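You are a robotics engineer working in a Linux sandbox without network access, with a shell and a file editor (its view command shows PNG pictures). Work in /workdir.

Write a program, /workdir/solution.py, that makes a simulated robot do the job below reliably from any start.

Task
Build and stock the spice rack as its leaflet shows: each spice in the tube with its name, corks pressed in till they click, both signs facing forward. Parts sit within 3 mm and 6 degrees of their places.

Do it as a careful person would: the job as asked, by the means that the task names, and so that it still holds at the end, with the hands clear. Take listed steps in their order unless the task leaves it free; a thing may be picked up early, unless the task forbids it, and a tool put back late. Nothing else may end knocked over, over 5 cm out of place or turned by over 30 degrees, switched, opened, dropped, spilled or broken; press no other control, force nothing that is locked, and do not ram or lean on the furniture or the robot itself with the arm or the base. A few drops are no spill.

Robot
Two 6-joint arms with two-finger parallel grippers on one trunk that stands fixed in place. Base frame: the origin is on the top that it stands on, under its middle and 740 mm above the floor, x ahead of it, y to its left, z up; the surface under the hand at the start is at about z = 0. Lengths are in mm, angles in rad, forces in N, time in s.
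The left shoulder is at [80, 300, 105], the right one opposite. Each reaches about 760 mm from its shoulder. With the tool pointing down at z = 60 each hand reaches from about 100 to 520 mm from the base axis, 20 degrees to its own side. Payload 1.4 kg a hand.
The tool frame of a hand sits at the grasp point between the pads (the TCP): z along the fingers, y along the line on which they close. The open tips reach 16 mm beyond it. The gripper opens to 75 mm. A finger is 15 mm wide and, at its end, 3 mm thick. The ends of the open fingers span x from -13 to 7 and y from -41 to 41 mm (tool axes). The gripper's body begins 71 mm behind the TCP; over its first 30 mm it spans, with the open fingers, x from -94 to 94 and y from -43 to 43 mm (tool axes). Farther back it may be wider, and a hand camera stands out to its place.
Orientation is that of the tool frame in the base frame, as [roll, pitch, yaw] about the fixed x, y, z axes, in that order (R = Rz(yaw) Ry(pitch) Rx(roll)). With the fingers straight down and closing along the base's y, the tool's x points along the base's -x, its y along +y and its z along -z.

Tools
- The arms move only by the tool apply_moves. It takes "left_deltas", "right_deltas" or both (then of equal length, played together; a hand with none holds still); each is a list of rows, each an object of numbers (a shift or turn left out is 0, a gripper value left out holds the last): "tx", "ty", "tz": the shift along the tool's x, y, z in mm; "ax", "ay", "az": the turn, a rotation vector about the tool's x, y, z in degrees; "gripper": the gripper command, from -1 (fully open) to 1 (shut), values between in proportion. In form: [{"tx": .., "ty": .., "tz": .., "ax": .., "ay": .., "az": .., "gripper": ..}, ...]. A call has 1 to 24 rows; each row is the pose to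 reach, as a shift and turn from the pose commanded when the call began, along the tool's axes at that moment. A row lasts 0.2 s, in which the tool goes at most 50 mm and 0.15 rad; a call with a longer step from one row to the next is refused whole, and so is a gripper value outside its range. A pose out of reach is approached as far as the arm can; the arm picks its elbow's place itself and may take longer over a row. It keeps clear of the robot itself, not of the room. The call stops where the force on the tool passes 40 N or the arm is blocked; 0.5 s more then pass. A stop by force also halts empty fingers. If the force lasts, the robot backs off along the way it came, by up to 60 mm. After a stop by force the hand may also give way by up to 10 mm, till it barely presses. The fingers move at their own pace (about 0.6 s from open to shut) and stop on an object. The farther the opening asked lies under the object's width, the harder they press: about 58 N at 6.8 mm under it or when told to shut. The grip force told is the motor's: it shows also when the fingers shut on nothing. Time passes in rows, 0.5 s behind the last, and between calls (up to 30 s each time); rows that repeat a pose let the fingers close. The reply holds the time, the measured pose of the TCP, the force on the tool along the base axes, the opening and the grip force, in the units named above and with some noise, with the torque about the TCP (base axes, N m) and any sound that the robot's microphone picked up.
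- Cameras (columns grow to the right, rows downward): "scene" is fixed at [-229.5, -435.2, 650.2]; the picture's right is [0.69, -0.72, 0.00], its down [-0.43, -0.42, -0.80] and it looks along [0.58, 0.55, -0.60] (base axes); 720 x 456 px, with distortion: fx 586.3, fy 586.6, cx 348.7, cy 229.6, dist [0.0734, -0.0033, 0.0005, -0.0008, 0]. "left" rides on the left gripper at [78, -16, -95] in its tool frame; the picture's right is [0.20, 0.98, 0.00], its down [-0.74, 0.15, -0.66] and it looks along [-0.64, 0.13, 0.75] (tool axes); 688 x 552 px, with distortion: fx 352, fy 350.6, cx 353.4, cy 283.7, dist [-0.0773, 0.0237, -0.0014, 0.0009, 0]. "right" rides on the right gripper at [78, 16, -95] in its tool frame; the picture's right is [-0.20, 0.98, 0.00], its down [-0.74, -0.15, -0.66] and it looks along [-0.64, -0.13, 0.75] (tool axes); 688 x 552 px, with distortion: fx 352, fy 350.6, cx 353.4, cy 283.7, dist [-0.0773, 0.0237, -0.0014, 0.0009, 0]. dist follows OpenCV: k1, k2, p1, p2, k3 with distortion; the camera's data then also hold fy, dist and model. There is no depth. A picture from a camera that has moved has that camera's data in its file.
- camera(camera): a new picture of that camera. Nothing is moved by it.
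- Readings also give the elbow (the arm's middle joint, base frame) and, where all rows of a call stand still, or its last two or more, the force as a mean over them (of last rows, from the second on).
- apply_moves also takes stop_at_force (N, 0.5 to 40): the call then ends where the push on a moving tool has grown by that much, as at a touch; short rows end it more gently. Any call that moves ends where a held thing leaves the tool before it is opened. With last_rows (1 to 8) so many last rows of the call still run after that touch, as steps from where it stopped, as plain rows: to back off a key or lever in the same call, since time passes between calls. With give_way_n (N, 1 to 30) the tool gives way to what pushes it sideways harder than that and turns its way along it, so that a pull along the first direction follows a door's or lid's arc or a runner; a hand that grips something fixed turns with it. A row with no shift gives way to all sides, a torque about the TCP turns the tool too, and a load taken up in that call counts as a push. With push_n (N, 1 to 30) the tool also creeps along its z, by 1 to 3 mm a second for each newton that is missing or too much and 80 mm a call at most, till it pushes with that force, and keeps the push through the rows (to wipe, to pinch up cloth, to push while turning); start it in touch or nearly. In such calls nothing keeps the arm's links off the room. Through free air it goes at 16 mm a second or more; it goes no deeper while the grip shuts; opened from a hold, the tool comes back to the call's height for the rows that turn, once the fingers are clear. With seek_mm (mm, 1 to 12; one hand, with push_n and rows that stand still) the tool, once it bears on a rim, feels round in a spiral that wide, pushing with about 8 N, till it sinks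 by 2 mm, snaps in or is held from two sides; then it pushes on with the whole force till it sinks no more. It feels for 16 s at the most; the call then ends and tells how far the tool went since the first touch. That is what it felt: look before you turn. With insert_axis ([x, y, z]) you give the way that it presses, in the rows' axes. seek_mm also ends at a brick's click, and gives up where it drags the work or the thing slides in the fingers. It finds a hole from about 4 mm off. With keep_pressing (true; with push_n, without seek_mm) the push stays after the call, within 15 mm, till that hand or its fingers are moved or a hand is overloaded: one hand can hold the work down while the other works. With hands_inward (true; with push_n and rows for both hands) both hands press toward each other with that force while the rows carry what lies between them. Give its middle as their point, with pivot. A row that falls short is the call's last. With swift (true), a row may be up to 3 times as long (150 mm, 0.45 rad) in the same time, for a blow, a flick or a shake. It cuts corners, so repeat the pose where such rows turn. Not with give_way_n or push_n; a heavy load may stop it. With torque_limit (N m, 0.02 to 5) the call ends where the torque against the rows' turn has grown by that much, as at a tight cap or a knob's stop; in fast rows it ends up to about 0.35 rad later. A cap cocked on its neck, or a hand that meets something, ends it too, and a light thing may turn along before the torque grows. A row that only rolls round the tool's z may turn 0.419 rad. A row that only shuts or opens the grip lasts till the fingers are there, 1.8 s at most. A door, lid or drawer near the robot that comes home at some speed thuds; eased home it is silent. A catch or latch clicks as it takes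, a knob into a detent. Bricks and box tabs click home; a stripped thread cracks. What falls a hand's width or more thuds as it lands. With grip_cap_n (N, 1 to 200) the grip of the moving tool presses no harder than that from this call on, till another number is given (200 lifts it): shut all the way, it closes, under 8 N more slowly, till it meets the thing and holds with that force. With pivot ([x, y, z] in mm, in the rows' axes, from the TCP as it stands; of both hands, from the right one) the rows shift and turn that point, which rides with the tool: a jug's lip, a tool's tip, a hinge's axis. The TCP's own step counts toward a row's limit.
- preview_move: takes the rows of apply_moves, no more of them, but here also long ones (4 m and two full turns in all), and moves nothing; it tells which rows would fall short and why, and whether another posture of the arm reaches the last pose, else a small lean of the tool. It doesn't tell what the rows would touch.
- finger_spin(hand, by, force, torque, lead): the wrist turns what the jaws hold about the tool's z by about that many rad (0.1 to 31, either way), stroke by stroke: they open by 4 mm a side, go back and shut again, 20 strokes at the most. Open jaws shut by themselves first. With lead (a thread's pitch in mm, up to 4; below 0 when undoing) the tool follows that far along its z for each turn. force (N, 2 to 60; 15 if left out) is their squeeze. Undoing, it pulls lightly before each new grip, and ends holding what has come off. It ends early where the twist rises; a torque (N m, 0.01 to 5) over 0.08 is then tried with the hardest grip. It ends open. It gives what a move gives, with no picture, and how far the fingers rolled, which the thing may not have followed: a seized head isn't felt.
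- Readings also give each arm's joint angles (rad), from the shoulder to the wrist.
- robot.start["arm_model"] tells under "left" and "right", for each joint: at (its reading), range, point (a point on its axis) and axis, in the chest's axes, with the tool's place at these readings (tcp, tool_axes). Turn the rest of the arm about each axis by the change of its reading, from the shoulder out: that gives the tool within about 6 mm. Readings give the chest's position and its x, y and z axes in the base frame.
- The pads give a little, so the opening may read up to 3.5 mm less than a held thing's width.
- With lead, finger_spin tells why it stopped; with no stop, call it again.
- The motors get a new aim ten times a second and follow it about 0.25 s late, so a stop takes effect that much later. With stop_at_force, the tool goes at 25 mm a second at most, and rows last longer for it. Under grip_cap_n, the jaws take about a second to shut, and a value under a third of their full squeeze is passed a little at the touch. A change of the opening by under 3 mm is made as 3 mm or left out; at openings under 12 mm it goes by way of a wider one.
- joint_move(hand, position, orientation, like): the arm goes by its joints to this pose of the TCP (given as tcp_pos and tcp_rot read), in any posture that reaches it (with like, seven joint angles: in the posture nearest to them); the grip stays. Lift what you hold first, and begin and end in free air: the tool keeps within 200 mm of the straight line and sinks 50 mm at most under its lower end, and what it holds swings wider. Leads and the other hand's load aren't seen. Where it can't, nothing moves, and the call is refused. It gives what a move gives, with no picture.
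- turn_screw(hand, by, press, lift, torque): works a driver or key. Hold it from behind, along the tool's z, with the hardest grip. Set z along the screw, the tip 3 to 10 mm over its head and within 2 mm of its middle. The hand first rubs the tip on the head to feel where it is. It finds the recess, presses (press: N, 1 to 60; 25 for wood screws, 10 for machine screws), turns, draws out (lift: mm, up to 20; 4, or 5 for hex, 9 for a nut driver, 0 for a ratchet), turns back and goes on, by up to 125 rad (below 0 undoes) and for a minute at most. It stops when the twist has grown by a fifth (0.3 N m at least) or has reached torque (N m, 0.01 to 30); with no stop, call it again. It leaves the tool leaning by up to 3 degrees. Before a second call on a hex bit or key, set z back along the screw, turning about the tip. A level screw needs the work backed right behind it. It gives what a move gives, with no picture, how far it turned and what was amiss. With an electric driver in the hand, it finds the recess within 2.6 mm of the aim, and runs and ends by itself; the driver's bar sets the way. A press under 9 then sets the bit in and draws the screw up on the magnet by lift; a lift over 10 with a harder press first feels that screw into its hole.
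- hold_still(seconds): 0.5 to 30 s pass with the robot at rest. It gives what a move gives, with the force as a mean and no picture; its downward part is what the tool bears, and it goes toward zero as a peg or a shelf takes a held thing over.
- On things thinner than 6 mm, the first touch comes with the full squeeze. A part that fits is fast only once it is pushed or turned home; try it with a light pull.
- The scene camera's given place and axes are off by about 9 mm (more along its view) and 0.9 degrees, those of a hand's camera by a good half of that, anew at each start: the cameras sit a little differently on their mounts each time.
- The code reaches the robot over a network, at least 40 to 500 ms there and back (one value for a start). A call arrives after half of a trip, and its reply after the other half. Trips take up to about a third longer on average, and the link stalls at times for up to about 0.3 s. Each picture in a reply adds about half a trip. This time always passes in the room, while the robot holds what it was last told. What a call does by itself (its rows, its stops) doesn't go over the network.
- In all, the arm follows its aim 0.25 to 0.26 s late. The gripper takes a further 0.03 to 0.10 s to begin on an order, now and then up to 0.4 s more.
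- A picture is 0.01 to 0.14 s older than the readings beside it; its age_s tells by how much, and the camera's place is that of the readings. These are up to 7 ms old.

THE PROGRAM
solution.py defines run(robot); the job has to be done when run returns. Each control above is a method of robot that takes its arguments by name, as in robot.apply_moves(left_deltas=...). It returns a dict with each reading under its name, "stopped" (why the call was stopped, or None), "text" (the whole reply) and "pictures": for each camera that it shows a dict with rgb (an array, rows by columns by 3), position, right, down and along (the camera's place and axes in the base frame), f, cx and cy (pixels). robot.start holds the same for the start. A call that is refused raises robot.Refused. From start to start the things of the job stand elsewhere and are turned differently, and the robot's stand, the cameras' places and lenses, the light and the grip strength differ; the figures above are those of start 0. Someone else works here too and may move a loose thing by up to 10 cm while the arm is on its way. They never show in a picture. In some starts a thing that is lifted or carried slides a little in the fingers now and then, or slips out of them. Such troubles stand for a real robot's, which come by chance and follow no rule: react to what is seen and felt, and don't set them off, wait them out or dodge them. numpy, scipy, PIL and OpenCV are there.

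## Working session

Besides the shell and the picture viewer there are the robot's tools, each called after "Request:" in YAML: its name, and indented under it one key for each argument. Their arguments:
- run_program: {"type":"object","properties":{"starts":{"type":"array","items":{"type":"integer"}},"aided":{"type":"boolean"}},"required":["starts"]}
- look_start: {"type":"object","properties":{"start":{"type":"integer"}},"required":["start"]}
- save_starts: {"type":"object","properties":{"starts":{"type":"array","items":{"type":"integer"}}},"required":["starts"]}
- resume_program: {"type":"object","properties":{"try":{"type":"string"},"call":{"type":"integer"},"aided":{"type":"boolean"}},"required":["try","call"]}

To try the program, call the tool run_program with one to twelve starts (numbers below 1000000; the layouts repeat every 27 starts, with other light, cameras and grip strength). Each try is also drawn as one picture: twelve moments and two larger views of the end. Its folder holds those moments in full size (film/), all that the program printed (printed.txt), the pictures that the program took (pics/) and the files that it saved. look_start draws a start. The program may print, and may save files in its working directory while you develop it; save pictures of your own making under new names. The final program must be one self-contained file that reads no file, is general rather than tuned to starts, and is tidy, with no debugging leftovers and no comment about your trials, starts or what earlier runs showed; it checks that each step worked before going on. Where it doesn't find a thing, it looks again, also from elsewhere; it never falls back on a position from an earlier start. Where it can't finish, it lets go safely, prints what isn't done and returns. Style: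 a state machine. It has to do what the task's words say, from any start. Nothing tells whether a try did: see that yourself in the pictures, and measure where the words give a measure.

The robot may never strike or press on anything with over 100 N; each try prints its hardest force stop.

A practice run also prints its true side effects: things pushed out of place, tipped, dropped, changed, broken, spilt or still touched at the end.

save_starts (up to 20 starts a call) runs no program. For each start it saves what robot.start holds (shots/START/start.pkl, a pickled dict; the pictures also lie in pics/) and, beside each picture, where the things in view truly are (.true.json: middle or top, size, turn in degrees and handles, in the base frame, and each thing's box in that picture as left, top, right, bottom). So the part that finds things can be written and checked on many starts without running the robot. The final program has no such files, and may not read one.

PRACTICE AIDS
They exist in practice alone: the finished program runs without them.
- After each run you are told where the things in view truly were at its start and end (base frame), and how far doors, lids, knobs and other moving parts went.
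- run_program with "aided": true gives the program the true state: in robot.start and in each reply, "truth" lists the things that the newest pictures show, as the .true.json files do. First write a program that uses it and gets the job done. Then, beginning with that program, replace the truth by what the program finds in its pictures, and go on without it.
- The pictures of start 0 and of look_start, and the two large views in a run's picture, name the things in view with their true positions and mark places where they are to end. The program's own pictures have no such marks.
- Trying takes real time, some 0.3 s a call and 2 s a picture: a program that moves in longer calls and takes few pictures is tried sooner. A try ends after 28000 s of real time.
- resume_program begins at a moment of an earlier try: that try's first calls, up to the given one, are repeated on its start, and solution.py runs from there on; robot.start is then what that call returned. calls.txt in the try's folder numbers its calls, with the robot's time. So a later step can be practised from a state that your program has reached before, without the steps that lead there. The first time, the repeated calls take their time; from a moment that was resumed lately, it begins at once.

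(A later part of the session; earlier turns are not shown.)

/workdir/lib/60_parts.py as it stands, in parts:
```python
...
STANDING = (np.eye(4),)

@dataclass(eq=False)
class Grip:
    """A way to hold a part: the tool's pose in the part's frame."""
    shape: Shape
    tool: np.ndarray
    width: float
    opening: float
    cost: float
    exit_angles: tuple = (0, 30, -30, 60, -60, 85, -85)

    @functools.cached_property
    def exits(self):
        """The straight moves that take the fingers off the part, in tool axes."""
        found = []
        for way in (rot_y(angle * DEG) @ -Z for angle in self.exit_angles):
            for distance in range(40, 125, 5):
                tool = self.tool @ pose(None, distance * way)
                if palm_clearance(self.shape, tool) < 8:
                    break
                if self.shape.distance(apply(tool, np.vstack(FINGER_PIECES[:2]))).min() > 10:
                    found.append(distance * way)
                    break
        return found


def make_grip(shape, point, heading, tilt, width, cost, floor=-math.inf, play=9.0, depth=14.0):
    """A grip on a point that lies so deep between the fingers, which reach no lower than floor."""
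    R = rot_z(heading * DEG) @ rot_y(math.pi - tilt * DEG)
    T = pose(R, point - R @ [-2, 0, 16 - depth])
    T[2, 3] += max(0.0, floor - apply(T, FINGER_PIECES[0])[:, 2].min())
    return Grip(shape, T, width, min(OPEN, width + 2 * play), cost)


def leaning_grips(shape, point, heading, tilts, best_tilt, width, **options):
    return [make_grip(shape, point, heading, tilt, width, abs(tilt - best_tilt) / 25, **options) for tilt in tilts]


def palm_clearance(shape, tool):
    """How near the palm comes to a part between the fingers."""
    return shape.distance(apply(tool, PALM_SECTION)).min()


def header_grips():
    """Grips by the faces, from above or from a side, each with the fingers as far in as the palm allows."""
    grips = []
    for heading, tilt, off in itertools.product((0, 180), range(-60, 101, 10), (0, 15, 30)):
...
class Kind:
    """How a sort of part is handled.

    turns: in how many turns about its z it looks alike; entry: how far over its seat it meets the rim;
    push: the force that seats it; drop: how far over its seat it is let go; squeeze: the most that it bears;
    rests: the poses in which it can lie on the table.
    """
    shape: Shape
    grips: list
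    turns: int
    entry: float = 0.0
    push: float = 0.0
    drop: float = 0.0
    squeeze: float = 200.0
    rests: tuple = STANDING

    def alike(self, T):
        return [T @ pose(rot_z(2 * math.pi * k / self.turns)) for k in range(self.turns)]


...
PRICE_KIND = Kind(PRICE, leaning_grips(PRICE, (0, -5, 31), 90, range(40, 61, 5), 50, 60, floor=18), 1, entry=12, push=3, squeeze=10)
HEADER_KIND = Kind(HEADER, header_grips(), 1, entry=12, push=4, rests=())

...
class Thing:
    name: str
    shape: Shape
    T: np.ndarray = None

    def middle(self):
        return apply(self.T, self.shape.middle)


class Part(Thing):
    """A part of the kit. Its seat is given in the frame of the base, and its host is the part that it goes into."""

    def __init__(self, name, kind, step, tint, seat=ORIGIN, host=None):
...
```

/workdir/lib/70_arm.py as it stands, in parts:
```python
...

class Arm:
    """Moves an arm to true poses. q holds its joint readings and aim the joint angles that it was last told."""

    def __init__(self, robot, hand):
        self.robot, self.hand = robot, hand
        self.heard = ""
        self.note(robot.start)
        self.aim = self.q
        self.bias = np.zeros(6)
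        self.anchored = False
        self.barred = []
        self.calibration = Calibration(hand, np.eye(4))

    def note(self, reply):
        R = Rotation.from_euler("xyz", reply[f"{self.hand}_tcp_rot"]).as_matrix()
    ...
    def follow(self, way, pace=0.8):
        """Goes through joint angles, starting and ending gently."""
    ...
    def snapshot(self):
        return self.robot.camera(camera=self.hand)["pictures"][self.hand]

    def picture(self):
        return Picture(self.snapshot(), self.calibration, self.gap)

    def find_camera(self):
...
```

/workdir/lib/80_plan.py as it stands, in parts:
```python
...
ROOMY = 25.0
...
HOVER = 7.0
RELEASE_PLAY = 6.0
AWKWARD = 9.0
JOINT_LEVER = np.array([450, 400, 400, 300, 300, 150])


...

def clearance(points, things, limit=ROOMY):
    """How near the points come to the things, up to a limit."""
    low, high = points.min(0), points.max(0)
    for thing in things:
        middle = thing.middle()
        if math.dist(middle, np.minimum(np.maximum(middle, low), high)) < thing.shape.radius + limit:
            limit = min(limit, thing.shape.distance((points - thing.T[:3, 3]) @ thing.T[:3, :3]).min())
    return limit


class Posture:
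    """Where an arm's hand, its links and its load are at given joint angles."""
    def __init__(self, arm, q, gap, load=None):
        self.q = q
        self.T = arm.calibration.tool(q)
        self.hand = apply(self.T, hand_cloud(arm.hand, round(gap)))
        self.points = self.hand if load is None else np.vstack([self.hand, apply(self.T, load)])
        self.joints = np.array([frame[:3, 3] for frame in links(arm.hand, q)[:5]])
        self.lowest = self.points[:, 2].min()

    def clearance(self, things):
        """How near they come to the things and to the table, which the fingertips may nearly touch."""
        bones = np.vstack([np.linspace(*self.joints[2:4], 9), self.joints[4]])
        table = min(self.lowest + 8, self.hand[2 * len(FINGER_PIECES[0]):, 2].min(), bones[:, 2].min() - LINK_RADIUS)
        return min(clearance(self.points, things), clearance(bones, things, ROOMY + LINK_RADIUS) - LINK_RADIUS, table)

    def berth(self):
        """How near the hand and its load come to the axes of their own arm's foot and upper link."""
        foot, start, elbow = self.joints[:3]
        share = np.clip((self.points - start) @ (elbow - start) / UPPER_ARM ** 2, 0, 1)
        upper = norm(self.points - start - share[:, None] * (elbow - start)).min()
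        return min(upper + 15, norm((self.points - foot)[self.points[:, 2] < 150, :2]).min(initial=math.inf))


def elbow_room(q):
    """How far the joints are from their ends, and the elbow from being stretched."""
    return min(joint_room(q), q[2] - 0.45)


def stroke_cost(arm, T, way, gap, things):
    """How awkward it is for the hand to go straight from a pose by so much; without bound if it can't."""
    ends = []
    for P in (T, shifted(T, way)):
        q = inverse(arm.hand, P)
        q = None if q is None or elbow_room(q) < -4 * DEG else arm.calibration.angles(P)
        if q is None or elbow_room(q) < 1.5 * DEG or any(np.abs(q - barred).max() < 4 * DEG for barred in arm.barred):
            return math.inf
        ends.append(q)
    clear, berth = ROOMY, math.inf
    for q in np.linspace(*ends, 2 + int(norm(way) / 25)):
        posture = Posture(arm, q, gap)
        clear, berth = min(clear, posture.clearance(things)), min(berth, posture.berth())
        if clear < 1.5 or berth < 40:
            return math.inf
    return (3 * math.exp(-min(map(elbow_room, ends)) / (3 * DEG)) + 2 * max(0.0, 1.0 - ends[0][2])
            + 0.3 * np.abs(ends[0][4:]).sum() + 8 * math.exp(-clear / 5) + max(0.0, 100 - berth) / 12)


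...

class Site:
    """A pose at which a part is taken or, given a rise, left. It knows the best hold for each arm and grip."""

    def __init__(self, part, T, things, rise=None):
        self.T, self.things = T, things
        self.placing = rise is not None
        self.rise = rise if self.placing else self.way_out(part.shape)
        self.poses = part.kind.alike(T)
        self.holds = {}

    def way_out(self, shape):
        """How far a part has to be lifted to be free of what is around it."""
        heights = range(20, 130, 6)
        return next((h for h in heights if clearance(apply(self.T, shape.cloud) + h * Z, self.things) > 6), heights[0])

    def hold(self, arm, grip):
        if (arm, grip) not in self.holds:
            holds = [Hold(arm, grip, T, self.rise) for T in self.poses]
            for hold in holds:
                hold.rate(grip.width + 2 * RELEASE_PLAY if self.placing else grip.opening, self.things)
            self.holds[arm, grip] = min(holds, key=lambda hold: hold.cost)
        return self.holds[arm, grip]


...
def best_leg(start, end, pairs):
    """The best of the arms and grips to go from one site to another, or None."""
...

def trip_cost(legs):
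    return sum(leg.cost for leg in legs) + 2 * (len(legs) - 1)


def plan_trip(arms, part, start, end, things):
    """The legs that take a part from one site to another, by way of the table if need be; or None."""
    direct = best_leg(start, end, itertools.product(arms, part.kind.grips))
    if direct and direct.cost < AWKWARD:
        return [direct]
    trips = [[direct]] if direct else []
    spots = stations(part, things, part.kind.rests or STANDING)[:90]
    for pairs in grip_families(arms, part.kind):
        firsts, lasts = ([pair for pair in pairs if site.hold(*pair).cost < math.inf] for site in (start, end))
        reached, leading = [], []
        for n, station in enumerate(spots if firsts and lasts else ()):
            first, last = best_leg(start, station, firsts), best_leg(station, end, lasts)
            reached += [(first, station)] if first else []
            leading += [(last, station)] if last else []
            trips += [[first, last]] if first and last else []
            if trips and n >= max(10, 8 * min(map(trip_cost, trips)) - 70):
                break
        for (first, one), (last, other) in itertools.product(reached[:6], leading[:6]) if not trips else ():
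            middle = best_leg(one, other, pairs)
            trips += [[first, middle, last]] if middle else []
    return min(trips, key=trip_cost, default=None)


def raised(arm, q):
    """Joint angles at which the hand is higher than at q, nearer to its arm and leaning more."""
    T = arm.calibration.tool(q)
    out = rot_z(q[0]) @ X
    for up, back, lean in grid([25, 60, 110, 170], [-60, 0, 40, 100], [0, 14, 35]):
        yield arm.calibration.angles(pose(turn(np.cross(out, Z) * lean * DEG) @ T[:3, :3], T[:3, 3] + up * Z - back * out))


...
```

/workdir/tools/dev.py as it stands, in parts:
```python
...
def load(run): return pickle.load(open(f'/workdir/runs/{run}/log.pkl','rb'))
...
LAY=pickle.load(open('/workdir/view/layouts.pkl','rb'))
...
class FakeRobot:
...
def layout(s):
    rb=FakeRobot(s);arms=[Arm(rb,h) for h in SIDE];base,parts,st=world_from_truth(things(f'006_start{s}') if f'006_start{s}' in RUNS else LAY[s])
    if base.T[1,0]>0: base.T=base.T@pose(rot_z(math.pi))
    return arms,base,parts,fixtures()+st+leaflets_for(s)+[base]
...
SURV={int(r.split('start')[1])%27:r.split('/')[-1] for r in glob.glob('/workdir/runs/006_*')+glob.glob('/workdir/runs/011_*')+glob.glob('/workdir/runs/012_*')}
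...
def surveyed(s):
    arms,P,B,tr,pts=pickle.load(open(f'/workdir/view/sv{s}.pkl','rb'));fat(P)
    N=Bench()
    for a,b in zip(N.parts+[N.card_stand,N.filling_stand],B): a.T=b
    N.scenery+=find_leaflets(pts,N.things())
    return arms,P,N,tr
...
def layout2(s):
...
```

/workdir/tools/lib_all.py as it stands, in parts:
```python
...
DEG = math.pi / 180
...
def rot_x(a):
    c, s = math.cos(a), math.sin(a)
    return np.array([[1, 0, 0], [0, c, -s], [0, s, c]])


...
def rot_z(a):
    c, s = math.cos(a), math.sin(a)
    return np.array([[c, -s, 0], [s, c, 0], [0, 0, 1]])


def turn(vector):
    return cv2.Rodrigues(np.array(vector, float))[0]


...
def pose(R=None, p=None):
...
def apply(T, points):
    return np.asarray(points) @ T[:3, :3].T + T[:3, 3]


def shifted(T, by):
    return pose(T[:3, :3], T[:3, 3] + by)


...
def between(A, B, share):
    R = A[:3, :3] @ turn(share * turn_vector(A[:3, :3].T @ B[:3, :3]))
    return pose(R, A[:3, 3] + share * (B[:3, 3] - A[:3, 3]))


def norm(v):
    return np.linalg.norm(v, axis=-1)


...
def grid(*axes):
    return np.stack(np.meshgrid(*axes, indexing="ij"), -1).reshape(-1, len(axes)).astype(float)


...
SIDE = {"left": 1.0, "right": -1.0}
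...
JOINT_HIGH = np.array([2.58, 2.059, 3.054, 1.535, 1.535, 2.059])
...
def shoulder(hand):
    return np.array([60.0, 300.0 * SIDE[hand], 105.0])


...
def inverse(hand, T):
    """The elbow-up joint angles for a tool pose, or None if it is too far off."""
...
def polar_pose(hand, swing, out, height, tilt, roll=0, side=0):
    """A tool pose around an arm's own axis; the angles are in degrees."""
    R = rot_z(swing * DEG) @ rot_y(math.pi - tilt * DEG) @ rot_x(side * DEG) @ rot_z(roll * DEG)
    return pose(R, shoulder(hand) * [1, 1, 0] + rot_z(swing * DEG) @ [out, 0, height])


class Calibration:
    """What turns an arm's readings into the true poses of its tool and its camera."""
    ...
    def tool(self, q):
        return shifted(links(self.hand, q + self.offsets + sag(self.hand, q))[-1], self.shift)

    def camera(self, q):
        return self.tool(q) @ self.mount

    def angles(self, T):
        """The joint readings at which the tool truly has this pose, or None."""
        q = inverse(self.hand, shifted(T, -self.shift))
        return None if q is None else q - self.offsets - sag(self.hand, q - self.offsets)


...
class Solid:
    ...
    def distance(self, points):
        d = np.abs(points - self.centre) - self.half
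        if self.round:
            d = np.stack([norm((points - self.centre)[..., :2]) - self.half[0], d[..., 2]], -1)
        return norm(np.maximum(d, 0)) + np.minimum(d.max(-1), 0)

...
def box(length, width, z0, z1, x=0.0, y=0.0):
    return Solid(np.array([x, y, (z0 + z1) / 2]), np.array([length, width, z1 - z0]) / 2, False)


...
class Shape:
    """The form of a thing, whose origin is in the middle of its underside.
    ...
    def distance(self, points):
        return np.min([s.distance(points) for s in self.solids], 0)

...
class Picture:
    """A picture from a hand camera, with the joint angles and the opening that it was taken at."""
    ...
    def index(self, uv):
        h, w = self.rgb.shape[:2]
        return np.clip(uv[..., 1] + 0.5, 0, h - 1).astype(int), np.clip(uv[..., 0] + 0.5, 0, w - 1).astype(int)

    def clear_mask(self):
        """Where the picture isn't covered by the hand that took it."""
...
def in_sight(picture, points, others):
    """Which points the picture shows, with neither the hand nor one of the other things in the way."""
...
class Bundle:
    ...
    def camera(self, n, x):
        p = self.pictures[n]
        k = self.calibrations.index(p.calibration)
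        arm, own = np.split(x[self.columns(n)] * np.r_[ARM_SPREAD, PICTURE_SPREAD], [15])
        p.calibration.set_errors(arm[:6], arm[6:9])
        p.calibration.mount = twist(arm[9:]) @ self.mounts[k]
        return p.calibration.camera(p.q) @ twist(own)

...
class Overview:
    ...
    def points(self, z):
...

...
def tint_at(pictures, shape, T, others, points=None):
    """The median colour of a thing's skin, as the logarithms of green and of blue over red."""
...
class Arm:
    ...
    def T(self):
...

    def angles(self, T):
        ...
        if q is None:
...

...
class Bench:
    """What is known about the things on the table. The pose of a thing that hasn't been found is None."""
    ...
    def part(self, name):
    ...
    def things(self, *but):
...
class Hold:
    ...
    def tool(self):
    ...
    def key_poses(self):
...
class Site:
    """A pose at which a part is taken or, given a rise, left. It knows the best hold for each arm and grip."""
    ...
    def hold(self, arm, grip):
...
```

```bash
cd /workdir; cat > tools/hdr2.py <<'E'
from dev import *
import lib_all
lib_all.JOINT_HIGH[3]+=20*DEG
for s in map(int,sys.argv[1:]):
    if s in SURV: arms,P,B,tr=layout2(s)
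    else:
        arms,base,parts,fixed=layout(s);B=Bench();B.scenery=fixed[:-1]
        for p,q in zip(B.parts,[base]+parts): p.T=q.T
    base=B.base;p=B.parts[-1];o='%d'%s
    if base.T[1,0]>0: base.T=base.T@pose(rot_z(math.pi))
    for q in B.parts[1:-1]: q.T=base.T@q.seat
    oth=B.things(p);a=Site(p,p.T,oth);b=Site(p,base.T@p.seat,oth,19)
    for arm in arms:
      for side in (1,-1):
        r=[]
        for site in (a,b):
            c=[]
            for g in p.kind.grips:
                if side*g.tool[1,1]<0: continue
                h=site.hold(arm,g)
                if h.cost<99: c.append((max(arm.calibration.angles(T)[3] for T in h.key_poses()[:2])/DEG,arm.calibration.angles(h.tool)[3]/DEG,round(math.degrees(math.acos(-h.tool[2,2])))))
            r.append('%.0f/%.0f t%d'%min(c) if c else None)
        if all(r): o+=' | %s%+d pick %s place %s'%(arm.hand[0],side,*r)
    print(o,flush=True)
E
time tools/par tools/hdr2.py $(seq 0 26)
```

```text
0 | r+1 pick 80/71 t50 place 62/58 t40 | r-1 pick 84/74 t50 place 29/25 t70
1 | l+1 pick 62/50 t40 place 49/45 t70 | r-1 pick 47/38 t80 place 29/24 t70
2 | l+1 pick 58/47 t50 place 46/42 t70 | r-1 pick 5/-4 t80 place 39/33 t70
3 | l+1 pick 81/72 t60 place 75/71 t40 | l-1 pick 77/69 t60 place 77/73 t40
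4 | r-1 pick 62/53 t80 place 22/18 t70
5 | l+1 pick 80/71 t70 place 77/73 t40 | l-1 pick 77/68 t60 place 78/74 t20
6 | l+1 pick 85/75 t50 place 60/56 t50 | l-1 pick 81/72 t50 place 51/47 t70
7 | r-1 pick 86/75 t40 place 12/8 t70
8 | l+1 pick -25/-34 t80 place 75/71 t70 | r-1 pick 67/57 t70 place 1/-4 t70
9 | l+1 pick 13/4 t80 place 80/76 t20 | l-1 pick 50/41 t60 place 81/77 t20 | r-1 pick -16/-25 t80 place 2/-2 t70
10 | l+1 pick 61/51 t40 place 86/81 t20 | r-1 pick -6/-16 t80 place 5/1 t70
11 | l+1 pick 73/62 t40 place 88/83 t0 | l-1 pick 58/48 t50 place 87/82 t0
12 | r-1 pick 10/-1 t80 place 7/3 t70
13 | l+1 pick 31/21 t60 place 49/44 t70 | r-1 pick 78/68 t70 place 1/-3 t70
14 | l+1 pick 12/3 t80 place 84/79 t0 | l-1 pick 50/41 t60 place 83/79 t0 | r-1 pick -17/-25 t80 place 23/17 t70
15 | l+1 pick -13/-21 t80 place 25/21 t70 | r-1 pick 61/52 t80 place 11/7 t70
16 | l+1 pick 86/75 t20 place 71/67 t40 | l-1 pick 84/74 t30 place 72/68 t50
17 | l+1 pick 65/50 t50 place 63/58 t70 | r-1 pick 21/11 t80 place 3/-1 t70
18 | l+1 pick 87/77 t50 place 82/77 t20 | l-1 pick 83/74 t50 place 83/79 t20
19 | l+1 pick 61/48 t50 place 61/57 t70 | r-1 pick 23/13 t80 place 1/-3 t70
20 | l+1 pick 47/38 t80 place 83/79 t10 | l-1 pick 66/57 t60 place 83/78 t10
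21 | l+1 pick -16/-24 t80 place 61/57 t70 | r-1 pick 57/48 t80 place -3/-7 t70
22 | l+1 pick 40/29 t60 place 52/48 t70 | r-1 pick 24/14 t80 place 15/11 t70
23 | l+1 pick 90/79 t40 place 80/76 t40 | l-1 pick 88/78 t30 place 82/78 t40
24 | l+1 pick 43/32 t60 place 12/8 t70 | r+1 pick 69/60 t60 place 63/59 t40 | r-1 pick 63/54 t80 place 31/26 t70
25 | r-1 pick 63/54 t80 place 6/2 t70
26 | l+1 pick 19/9 t60 place 83/79 t50 | r-1 pick 86/76 t40 place -3/-7 t70
real	0m18.978s
user	0m36.090s
sys	0m0.868s
```

Request:
look_start:
  start: 19

```text
t: 0.0
left_tcp_pos: [397.4, 296.4, 111.5]
left_tcp_rot: [-3.138, -0.023, 3.141]
left_force: [0.1, -0.2, -0.6]
left_wrist_torque: [0.0, -0.01, 0.0]
left_finger_gap: 74.9
left_gripper_force: 0.1
left_joint angles: [0.007, 0.45, 0.0, 1.33, 1.384, 1.567, 0.007]
left_elbow: [195.0, 299.0, 343.2]
right_tcp_pos: [394.9, -296.6, 120.3]
right_tcp_rot: [3.137, -0.045, -3.14]
right_force: [0.0, 0.5, 0.1]
right_wrist_torque: [0.02, 0.02, 0.04]
right_finger_gap: 74.9
right_gripper_force: 0.2
right_joint angles: [0.007, 0.464, 0.0, 1.279, 1.445, 1.564, 0.005]
right_elbow: [198.2, -298.7, 340.9]
chest position: [0.0, -0.0, 105.0]
chest axes: [[1.0, 0.0, 0.0], [0.0, 1.0, 0.0], [0.0, 0.0, 1.0]]
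pictures: runs/012_start19/pics/000_scene.png, runs/012_start19/pics/000_right.png, runs/012_start19/pics/000_left.png
```

View /workdir/runs/012_start19/pics/000_scene.png

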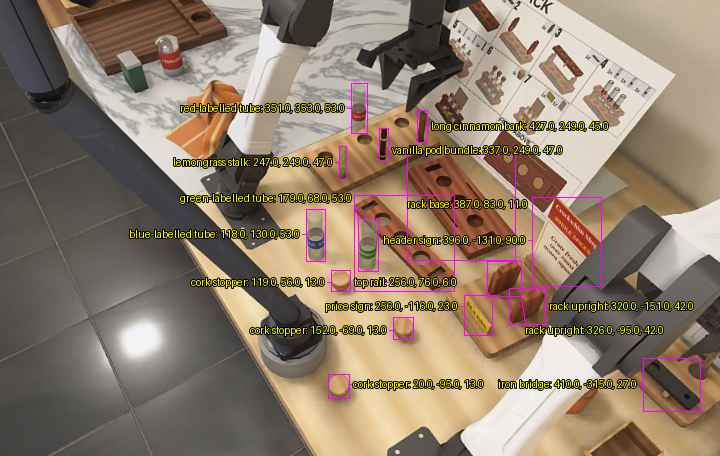

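```bash
cd /workdir; tools/py - <<E
from dev import *
r=FakeRobot(0).start
for j in r['arm_model']['left']['joints'] if 'joints' in r['arm_model']['left'] else r['arm_model']['left'].items(): print(j)
for t in LAY[19]:
    if t['name'] in ('rack base','header sign','price sign'): print(t)
print({t['name'] for s in range(27) for t in LAY[s]})
E
grep -n "side eff" -A6 -r runs/010_start2/*.txt | head; ls runs | tail -30
```

```text
('at', [0.00716, 0.45239, 0.0, 1.31022, 1.40639, 1.56661, 0.00716])
('range', [[-2.58309, 3.01942], [-1.53589, 2.05949], [0.0, 0.0], [0.03491, 3.05433], [-1.53589, 1.53589], [0.03491, 3.10669], [-2.05949, 2.05949]])
('point', [[60.0, 300.0, -40.9], [80.0, 299.8, 0.0], [80.0, 299.8, 0.0], [195.4, 299.0, 237.5], [447.4, 297.2, 249.6], [484.8, 297.0, 174.6], [444.3, 297.1, 140.4]])
('axis', [[0.0, 0.0, -1.0], [0.0072, 1.0, 0.0], [0.0, 0.0, 0.0], [0.0072, 1.0, 0.0], [0.0072, 1.0, 0.0], [0.9996, -0.0072, -0.0275], [0.0275, 0.004, 0.9996]])
('slides', [False, False, False, False, False, False, False])
('tcp', [396.8, 296.6, 10.6])
('tool_axes', [[-0.9996, 0.0001, 0.0275], [-0.0001, 1.0, -0.004], [-0.0275, -0.004, -0.9996]])
{'name': 'rack base', 'centre': [387.0, 83.0, 11.0], 'size': [216.0, 92.0, 22.0], 'yaw': 82.0, 'tilt': 0, 'foot_top_z': [0.0, 22.0], 'box': [-4, 8, 190, 230]}
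{'name': 'header sign', 'centre': [396.0, -131.0, 90.0], 'size': [100.0, 3.0, 170.0], 'yaw': -96.0, 'tilt': 1, 'foot_top_z': [5.0, 175.0]}
{'name': 'price sign', 'centre': [256.0, -116.0, 23.0], 'size': [60.0, 3.0, 36.0], 'yaw': -96.0, 'tilt': 0, 'foot_top_z': [5.0, 41.0]}
{'steel crank', 'long cinnamon bark', 'rack upright', 'red-labelled tube', 'blue-labelled tube', 'green-labelled tube', 'walnut mill box', 'ring burr', 'cork stopper', 'napkin', 'vanilla pod bundle', 'top rail', 'card stand', 'rack base', 'burr spindle', 'iron bridge', 'lemongrass stalk', 'price sign', 'header sign'}
006_start0
006_start1
006_start11
006_start13
006_start16
006_start19
006_start2
006_start21
006_start23
006_start3
006_start6
006_start9
007_start11
008_start13
008_start2
008_start9
009_start22
009_start23
010_start13
010_start2
010_start23
011_start31
011_start32
011_start34
011_start35
011_start37
011_start39
011_start41
011_start42
012_start19
```

```bash
cd /workdir; python - <<'E'
import re
def sub(f,a,b,n=1):
    s=open(f).read(); assert s.count(a)>=1,(f,a); open(f,'w').write(s.replace(a,b,n))
f='lib/80_plan.py'
sub(f,'''def clearance(points''','''def parking(hand):
    return inverse(hand, polar_pose(hand, PARKING_SWING * SIDE[hand], 220, 260, 35))


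@functools.cache
def other_arm(hand):
    """The room that the other arm takes up while it is parked."""
    frame = pose(rot_z(-PARKING_SWING * SIDE[hand] * DEG), shoulder(hand) * [1, -1, 0])
    return Thing("parked arm", Shape([box(530, 140, 150, 560, 65)]), frame)


def clearance(points''')
sub(f,'AWKWARD = 9.0\n','AWKWARD = 9.0\nPARKING_SWING = 50.0\n')
sub(f,'''        self.lowest = self.points[:, 2].min()
''','''        self.lowest = self.points[:, 2].min()
        self.neighbour = other_arm(arm.hand)
''')
sub(f,'''        bones = np.vstack(''','''        things = (*things, self.neighbour)
        bones = np.vstack(''')
sub(f,'''def stroke_cost(arm, T, way, gap, things):
    """How awkward it is for the hand to go straight from a pose by so much; without bound if it can't."""
    ends = []
    for P in (T, shifted(T, way)):''','''def stroke_cost(arm, A, B, gap, things):
    """How awkward it is for the hand to go straight from one pose to another; without bound if it can't."""
    ends = []
    for P in (A, B):''')
sub(f,'2 + int(norm(way) / 25)','2 + int(norm(B[:3, 3] - A[:3, 3]) / 25)')
s=open(f).read()
a=s.index('@dataclass\nclass Hold');b=s.index('class Site')
s=s[:a]+'''@dataclass
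class Hold:
    """An arm with a grip on a part at a pose.

    The part comes and goes by rise, leaning by lean at the top; the empty hand comes and goes by way of back.
    """
    arm: Arm
    grip: Grip
    T: np.ndarray
    rise: float
    lean: float = 0.0
    back: np.ndarray = None
    cost: float = math.inf

    def tool(self, height=0.0):
        """The tool's pose while the part is so high over its place."""
        return shifted(self.T @ pose(rot_x(self.lean * max(height, 0) / self.rise)), height * Z) @ self.grip.tool

    def outside(self):
        return shifted(self.tool(), self.back)

    def rate(self, opening, things):
        """Chooses the empty hand's way and sets the cost."""
        tool = self.tool()
        lift = stroke_cost(self.arm, tool, self.tool(self.rise), self.grip.width, things) + abs(self.lean) / (4 * DEG)
        for n, way in enumerate(self.grip.exits):
            back = tool[:3, :3] @ way
            if self.cost > lift + 0.5 * n and back[2] > -5:
                cost = max(lift, stroke_cost(self.arm, tool, shifted(tool, back), opening, things)) + 0.2 * n
                if cost < self.cost:
                    self.cost, self.back = cost, back


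'''+s[b:]
open(f,'w').write(s)
sub(f,'''        self.poses = part.kind.alike(T)
''','''        self.poses, self.leans = part.kind.alike(T), part.kind.leans
''')
sub(f,'holds = [Hold(arm, grip, T, self.rise) for T in self.poses]','holds = [Hold(arm, grip, T, self.rise, lean) for T in self.poses for lean in self.leans]')
sub(f,'''def trip_cost(legs):
    return sum(leg.cost for leg in legs) + 2 * (len(legs) - 1)
''','''def regrip_way(old, new, things):
    """Joint angles that take loosened fingers from one hold on a standing sign to another; or None."""
    way = []
    for share in np.linspace(0, 1, 13)[1:]:
        tool = between(old.grip.tool, new.grip.tool, share)
        while palm_clearance(old.grip.shape, tool) < 8:
            tool = tool @ pose(None, -2 * Z)
        T = old.T @ tool
        if old.grip.shape.distance(apply(tool, 8 * Z)) > 0 or stroke_cost(old.arm, T, T, LOOSE_GAP, things) == math.inf:
            return None
        way.append(old.arm.angles(T))
    return way


def trip_cost(legs):
    return sum(leg.cost for leg in legs) + 2 * (len(legs) - 1)
''')
sub(f,'RELEASE_PLAY = 6.0\n','RELEASE_PLAY = 6.0\nLOOSE_GAP = 14.0\n')
sub(f,'''    trips = [[direct]] if direct else []
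''','''
    def joined(*legs):
        fine = all(legs) and (part.kind.rests or all(regrip_way(a.place, b.pick, things) for a, b in zip(legs, legs[1:])))
        return [list(legs)] if fine else []

    trips = joined(direct)
''')
sub(f,'trips += [[first, last]] if first and last else []','trips += joined(first, last)')
sub(f,'''            middle = best_leg(one, other, pairs)
            trips += [[first, middle, last]] if middle else []''','''            trips += joined(first, best_leg(one, other, pairs), last)''')
s=open(f).read().rstrip()+'''


@functools.cache
def lookouts(hand):
    """Joint angles from which an arm can look down on the table."""
    tried = np.random.default_rng(0).uniform((-105, 150, 170, 0, -110, -35), (105, 540, 330, 70, 110, 35), (2000, 6))
    found = (inverse(hand, polar_pose(hand, *numbers)) for numbers in tried)
    return [q for q in found if q is not None and elbow_room(q) > 5 * DEG]


def view_worth(picture, points, things=()):
    """How well a picture shows each point, from 0 to 1."""
    return in_sight(picture, points, things) * np.clip(1.8 - norm(points - picture.T[:3, 3]) / 330, 0, 1)


def choose_lookouts(arms, points, weights, things, count, load=None):
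    """Arms and joint angles from which the weighted points are best seen, in a handy order."""
    options = [(arm, q) for arm in arms for q in lookouts(arm.hand)]
    worth = np.array([view_worth(arm.view(q), points) for arm, q in options])
    checked, chosen = set(), []
    while len(chosen) < count and (gain := worth @ weights).max() > 0:
        n = gain.argmax()
        arm, q = options[n]
        if n in checked:
            chosen.append((arm, q))
            weights = weights * (1 - 0.5 * worth[n])
            worth[n] = 0
        else:
            checked.add(n)
            posture = Posture(arm, q, arm.gap, load)
            free = posture.lowest > 125 and posture.berth() > 115 and posture.clearance(things) >= ROOMY
            worth[n] = view_worth(arm.view(q), points, things) if free else 0
    return sorted(chosen, key=lambda option: (option[0].hand, option[1][0]))
'''
open(f,'w').write(s)

f='lib/60_parts.py'
sub(f,'''    rests: the poses in which it can lie on the table.''','''    rests: the poses in which it can lie on the table; leans: how it may lean on its way into a slot or out of one.''')
sub(f,'''    rests: tuple = STANDING
''','''    rests: tuple = STANDING
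    leans: tuple = (0.0,)
''')
sub(f,'push=4, rests=())','push=4, rests=(), leans=(0.0, 5 * DEG, -5 * DEG))')
sub(f,'''    T: np.ndarray = None

    def middle(self):
        return apply(self.T, self.shape.middle)
''','''    T: np.ndarray = None
    last_place: np.ndarray = None

    def middle(self):
        return apply(self.T, self.shape.middle)

    def lose(self):
        self.last_place, self.T = self.middle(), None
''')
f='lib/70_arm.py'
sub(f,'''        self.calibration = Calibration(hand, np.eye(4))
''','''        self.calibration = Calibration(hand, np.eye(4))
        self.last_picture = None
''')
sub(f,'''        return Picture(self.snapshot(), self.calibration, self.gap)
''','''        self.last_picture = Picture(self.snapshot(), self.calibration, self.gap)
        return self.last_picture

    def view(self, q):
        """A stand-in for the picture that the camera would take at these joint angles."""
        self.last_picture.clear_mask()
        view = copy.copy(self.last_picture)
        view.T = self.calibration.camera(q)
        return view

    def rise(self):
        """Goes up and back from where it starts, leaning as its wrist requires."""
        T, out = self.T, rot_z(self.q[0]) @ X
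        steps = ((20, 0, 1), (45, 0, 6), (70, 8, 12), (95, 25, 18), (110, 45, 22))
        self.follow([self.angles(drawn_back(T, out, *step)) for step in steps], 0.6)
''')
sub(f,'''class Arm:''','''def drawn_back(T, out, up, back, lean):
    """A tool pose that is higher, farther back from the direction out and leaning more (in degrees)."""
    return pose(turn(np.cross(out, Z) * lean * DEG) @ T[:3, :3], T[:3, 3] + up * Z - back * out)


class Arm:''')
sub('lib/80_plan.py','''    for up, back, lean in grid([25, 60, 110, 170], [-60, 0, 40, 100], [0, 14, 35]):
        yield arm.calibration.angles(pose(turn(np.cross(out, Z) * lean * DEG) @ T[:3, :3], T[:3, 3] + up * Z - back * out))''','''    for step in grid([25, 60, 110, 170], [-60, 0, 40, 100], [0, 14, 35]):
        yield arm.calibration.angles(drawn_back(T, out, *step))''')
E
cat > /tmp/t.py <<'E'
from dev import *
for s in (0,3,7,11):
    arms,P,B,tr=surveyed(s)
    print(s,[round(a.sup,2) for a in arms])
    for p in B.parts+[B.card_stand,B.filling_stand]:
        if p.T is not None and p.name in('rack base','top rail','left upright','header sign','price sign','card stand','filling stand'):
            print('  ',p.name,[ (h,tint_at([x for x in P if x.hand==h],p.shape,p.T,B.things(p)).round(2)) for h in SIDE])
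E
tools/py /tmp/t.py; sed -i 's/h.tool\[2,2\]/h.tool()[2,2]/' tools/plans.py; time tools/par tools/plans.py 3 5 6 9 11 16 23 10
```

```text
0 [0.94, 0.95]
   rack base [('left', array([-0.51, -0.92])), ('right', array([-0.52, -0.91]))]
   left upright [('left', array([-0.56, -1.1 ])), ('right', array([-0.46, -0.96]))]
   top rail [('left', array([-0.36, -0.74])), ('right', array([-0.44, -0.83]))]
   price sign [('left', array([-0.25, -0.81])), ('right', array([-0.27, -0.92]))]
   header sign [('left', array([-0.12, -0.32])), ('right', array([-0.14, -0.36]))]
   card stand [('left', array([-0.31, -0.8 ])), ('right', array([-0.31, -0.77]))]
   filling stand [('left', array([-0.27, -0.74])), ('right', array([-0.3 , -0.77]))]
3 [0.95, 0.94]
   rack base [('left', array([-0.55, -0.96])), ('right', array([-0.51, -0.91]))]
   left upright [('left', array([-0.52, -1.05])), ('right', array([-0.59, -1.09]))]
   top rail [('left', array([-0.36, -0.72])), ('right', array([-0.41, -0.78]))]
   price sign [('left', array([-0.28, -0.78])), ('right', array([-0.32, -0.9 ]))]
   header sign [('left', array([-0.18, -0.43])), ('right', array([-0.16, -0.38]))]
   card stand [('left', array([-0.33, -0.79])), ('right', array([-0.35, -0.84]))]
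   filling stand [('left', array([-0.3 , -0.75])), ('right', array([-0.28, -0.7 ]))]
7 [0.95, 0.95]
   rack base [('left', array([-0.55, -0.95])), ('right', array([-0.54, -0.92]))]
   left upright [('left', array([-0.62, -1.14])), ('right', array([-0.49, -0.99]))]
   top rail [('left', array([-0.42, -0.8 ])), ('right', array([-0.41, -0.78]))]
   price sign [('left', array([-0.32, -0.82])), ('right', array([-0.3 , -0.97]))]
   header sign [('left', array([-0.16, -0.37])), ('right', array([-0.2 , -0.45]))]
   card stand [('left', array([-0.34, -0.79])), ('right', array([-0.33, -0.77]))]
   filling stand [('left', array([-0.31, -0.74])), ('right', array([-0.31, -0.76]))]
11 [0.96, 0.95]
   rack base [('left', array([-0.55, -0.95])), ('right', array([-0.53, -0.9 ]))]
   left upright [('left', array([-0.53, -1.02])), ('right', array([-0.62, -1.16]))]
   top rail [('left', array([-0.4 , -0.77])), ('right', array([-0.49, -0.88]))]
   price sign [('left', array([-0.31, -0.91])), ('right', array([-0.3 , -0.87]))]
   header sign [('left', array([-0.2 , -0.44])), ('right', array([-0.17, -0.39]))]
   card stand [('left', array([-0.34, -0.79])), ('right', array([-0.35, -0.8 ]))]
   filling stand [('left', array([-0.31, -0.75])), ('right', array([-0.31, -0.73]))]
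3 10s  heade:l0(3.6,4.6)[1s]
5 11s  price:l50(2.9,5.3)[0s] heade:l10(2.7,4.0)[1s]
6 9s  heade:l0(3.5,3.7)[1s]
9 12s  top r:l14(6.1,0.6)[0s]
10 9s 
11 15s  heade:r70(0.5,8.0)[6s]
16 10s  cork :l0(6.2,1.9)[0s] price:l50(5.0,3.4)[0s] heade:l0(3.0,3.7)[1s]
23 9s  heade:l0(3.4,4.0)[1s]
real	0m44.010s
user	1m24.699s
sys	0m0.484s
```

```bash
cd /workdir; cat > tools/hdr3.py <<'E'
from dev import *
CAL=[]
for s in (0,1,2,3,4,5,6,7,8,9,10,11,12,13,14,15,16,19,21,23):
    arms=pickle.load(open(f'/workdir/view/sv{s}.pkl','rb'))[0];CAL.append([(a.calibration.offsets,a.calibration.shift) for a in arms])
if sys.argv[1]=='3': print('0 offsets',np.degrees(np.array([[x[0] for x in c] for c in CAL]).reshape(-1,6)).std(0),np.degrees(np.abs(np.array([[x[0] for x in c] for c in CAL]).reshape(-1,6))).max(0))
for s in map(int,sys.argv[1:]):
    if s in SURV: arms,P,B,tr=layout2(s)
    else:
        arms,base,parts,fixed=layout(s);B=Bench();B.scenery=fixed[:-1]
        for p,q in zip(B.parts,[base]+parts): p.T=q.T
    base=B.base;p=B.parts[-1];o='%d'%s
    if base.T[1,0]>0: base.T=base.T@pose(rot_z(math.pi))
    for q in B.parts[1:-1]: q.T=base.T@q.seat
    oth=B.things(p)
    for c in CAL:
        for a,x in zip(arms,c): a.calibration.offsets,a.calibration.shift=x
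        l=best_leg(Site(p,p.T,oth),Site(p,base.T@p.seat,oth,19),itertools.product(arms,p.kind.grips))
        o+=' %s%d'%(l.pick.arm.hand[0],l.cost) if l else ' ---'
    print(o,flush=True)
E
time tools/par tools/hdr3.py 3 5 6 9 11 14 16 18 20 23
```

```text
0 offsets [0.53 0.31 0.4  2.   1.6  1.97] [1.16 0.67 1.84 5.56 3.71 4.6 ]
3 l7 l5 l7 --- l7 l8 l8 l6 l7 l5 l7 --- l8 l6 l7 l6 l7 l7 l6 l6
5 l7 l5 l6 --- l6 l7 l8 l6 l6 l5 l6 --- l6 l6 l6 l5 l6 l6 l6 l6
6 l7 l6 l6 --- l6 l7 l9 l6 l6 l6 l6 --- l7 l7 l7 l6 l6 l6 l6 l7
9 r2 r2 r2 r2 r2 r2 r2 r2 r2 r3 r2 r2 r3 r2 r2 r2 r2 r3 r2 r2
11 r9 l5 l8 r9 l8 r10 r10 l7 l8 l5 l8 r9 l10 l7 r9 l6 l8 l8 l6 l7
14 l7 l5 l6 r8 l6 l8 r8 l5 l6 l5 l6 r8 l7 l5 l7 l5 l6 l6 l5 l5
16 l6 l5 l6 l10 l6 l6 l7 l6 l6 l5 l6 l7 l6 l5 l6 l5 l6 l6 l5 l5
18 l9 l5 l7 --- l7 l9 --- l7 l7 l6 l7 --- l7 l7 l8 l6 l7 l7 l6 l7
20 l7 l5 l5 r9 l6 l7 l7 l6 l5 l5 l5 r9 l6 l5 l6 l5 l6 l6 l5 l5
23 l9 l5 l7 --- l7 l9 l9 l7 l7 l6 l7 --- l7 l6 l7 l6 l7 l7 l6 l6
real	2m16.111s
user	4m7.248s
sys	0m1.300s
```

```bash
cd /workdir; sed -e 's/for c in CAL:/for c in (CAL[3],CAL[6],CAL[11]):/' -e 's/l=best_leg(.*/l=plan_trip(arms,p,Site(p,p.T,oth),Site(p,base.T@p.seat,oth,19),oth)/' -e "s/o+=' %s%d'.*/o+=' '+'+'.join('%s%d(%d)'%(x.pick.arm.hand[0],x.cost,np.degrees(math.acos(-x.pick.tool()[2,2]))) for x in l) if l else ' ---'/" tools/hdr3.py > tools/hdr4.py; time tools/par tools/hdr4.py 3 5 6 11 18 23
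```

```text
0 offsets [0.53 0.31 0.4  2.   1.6  1.97] [1.16 0.67 1.84 5.56 3.71 4.6 ]
3 l7(40)+l8(0) l8(0) l5(50)+l5(0)
5 l6(29)+l6(0) l8(0) l5(50)+l5(0)
6 l9(9)+l5(20) l9(0) l6(29)+l6(0)
11 r9(70) r10(70) r9(70)
18 --- l6(29)+l6(0) l6(40)+l8(0)
23 --- l9(0) l7(9)+l8(0)
real	0m46.853s
user	1m9.380s
sys	0m1.078s
```

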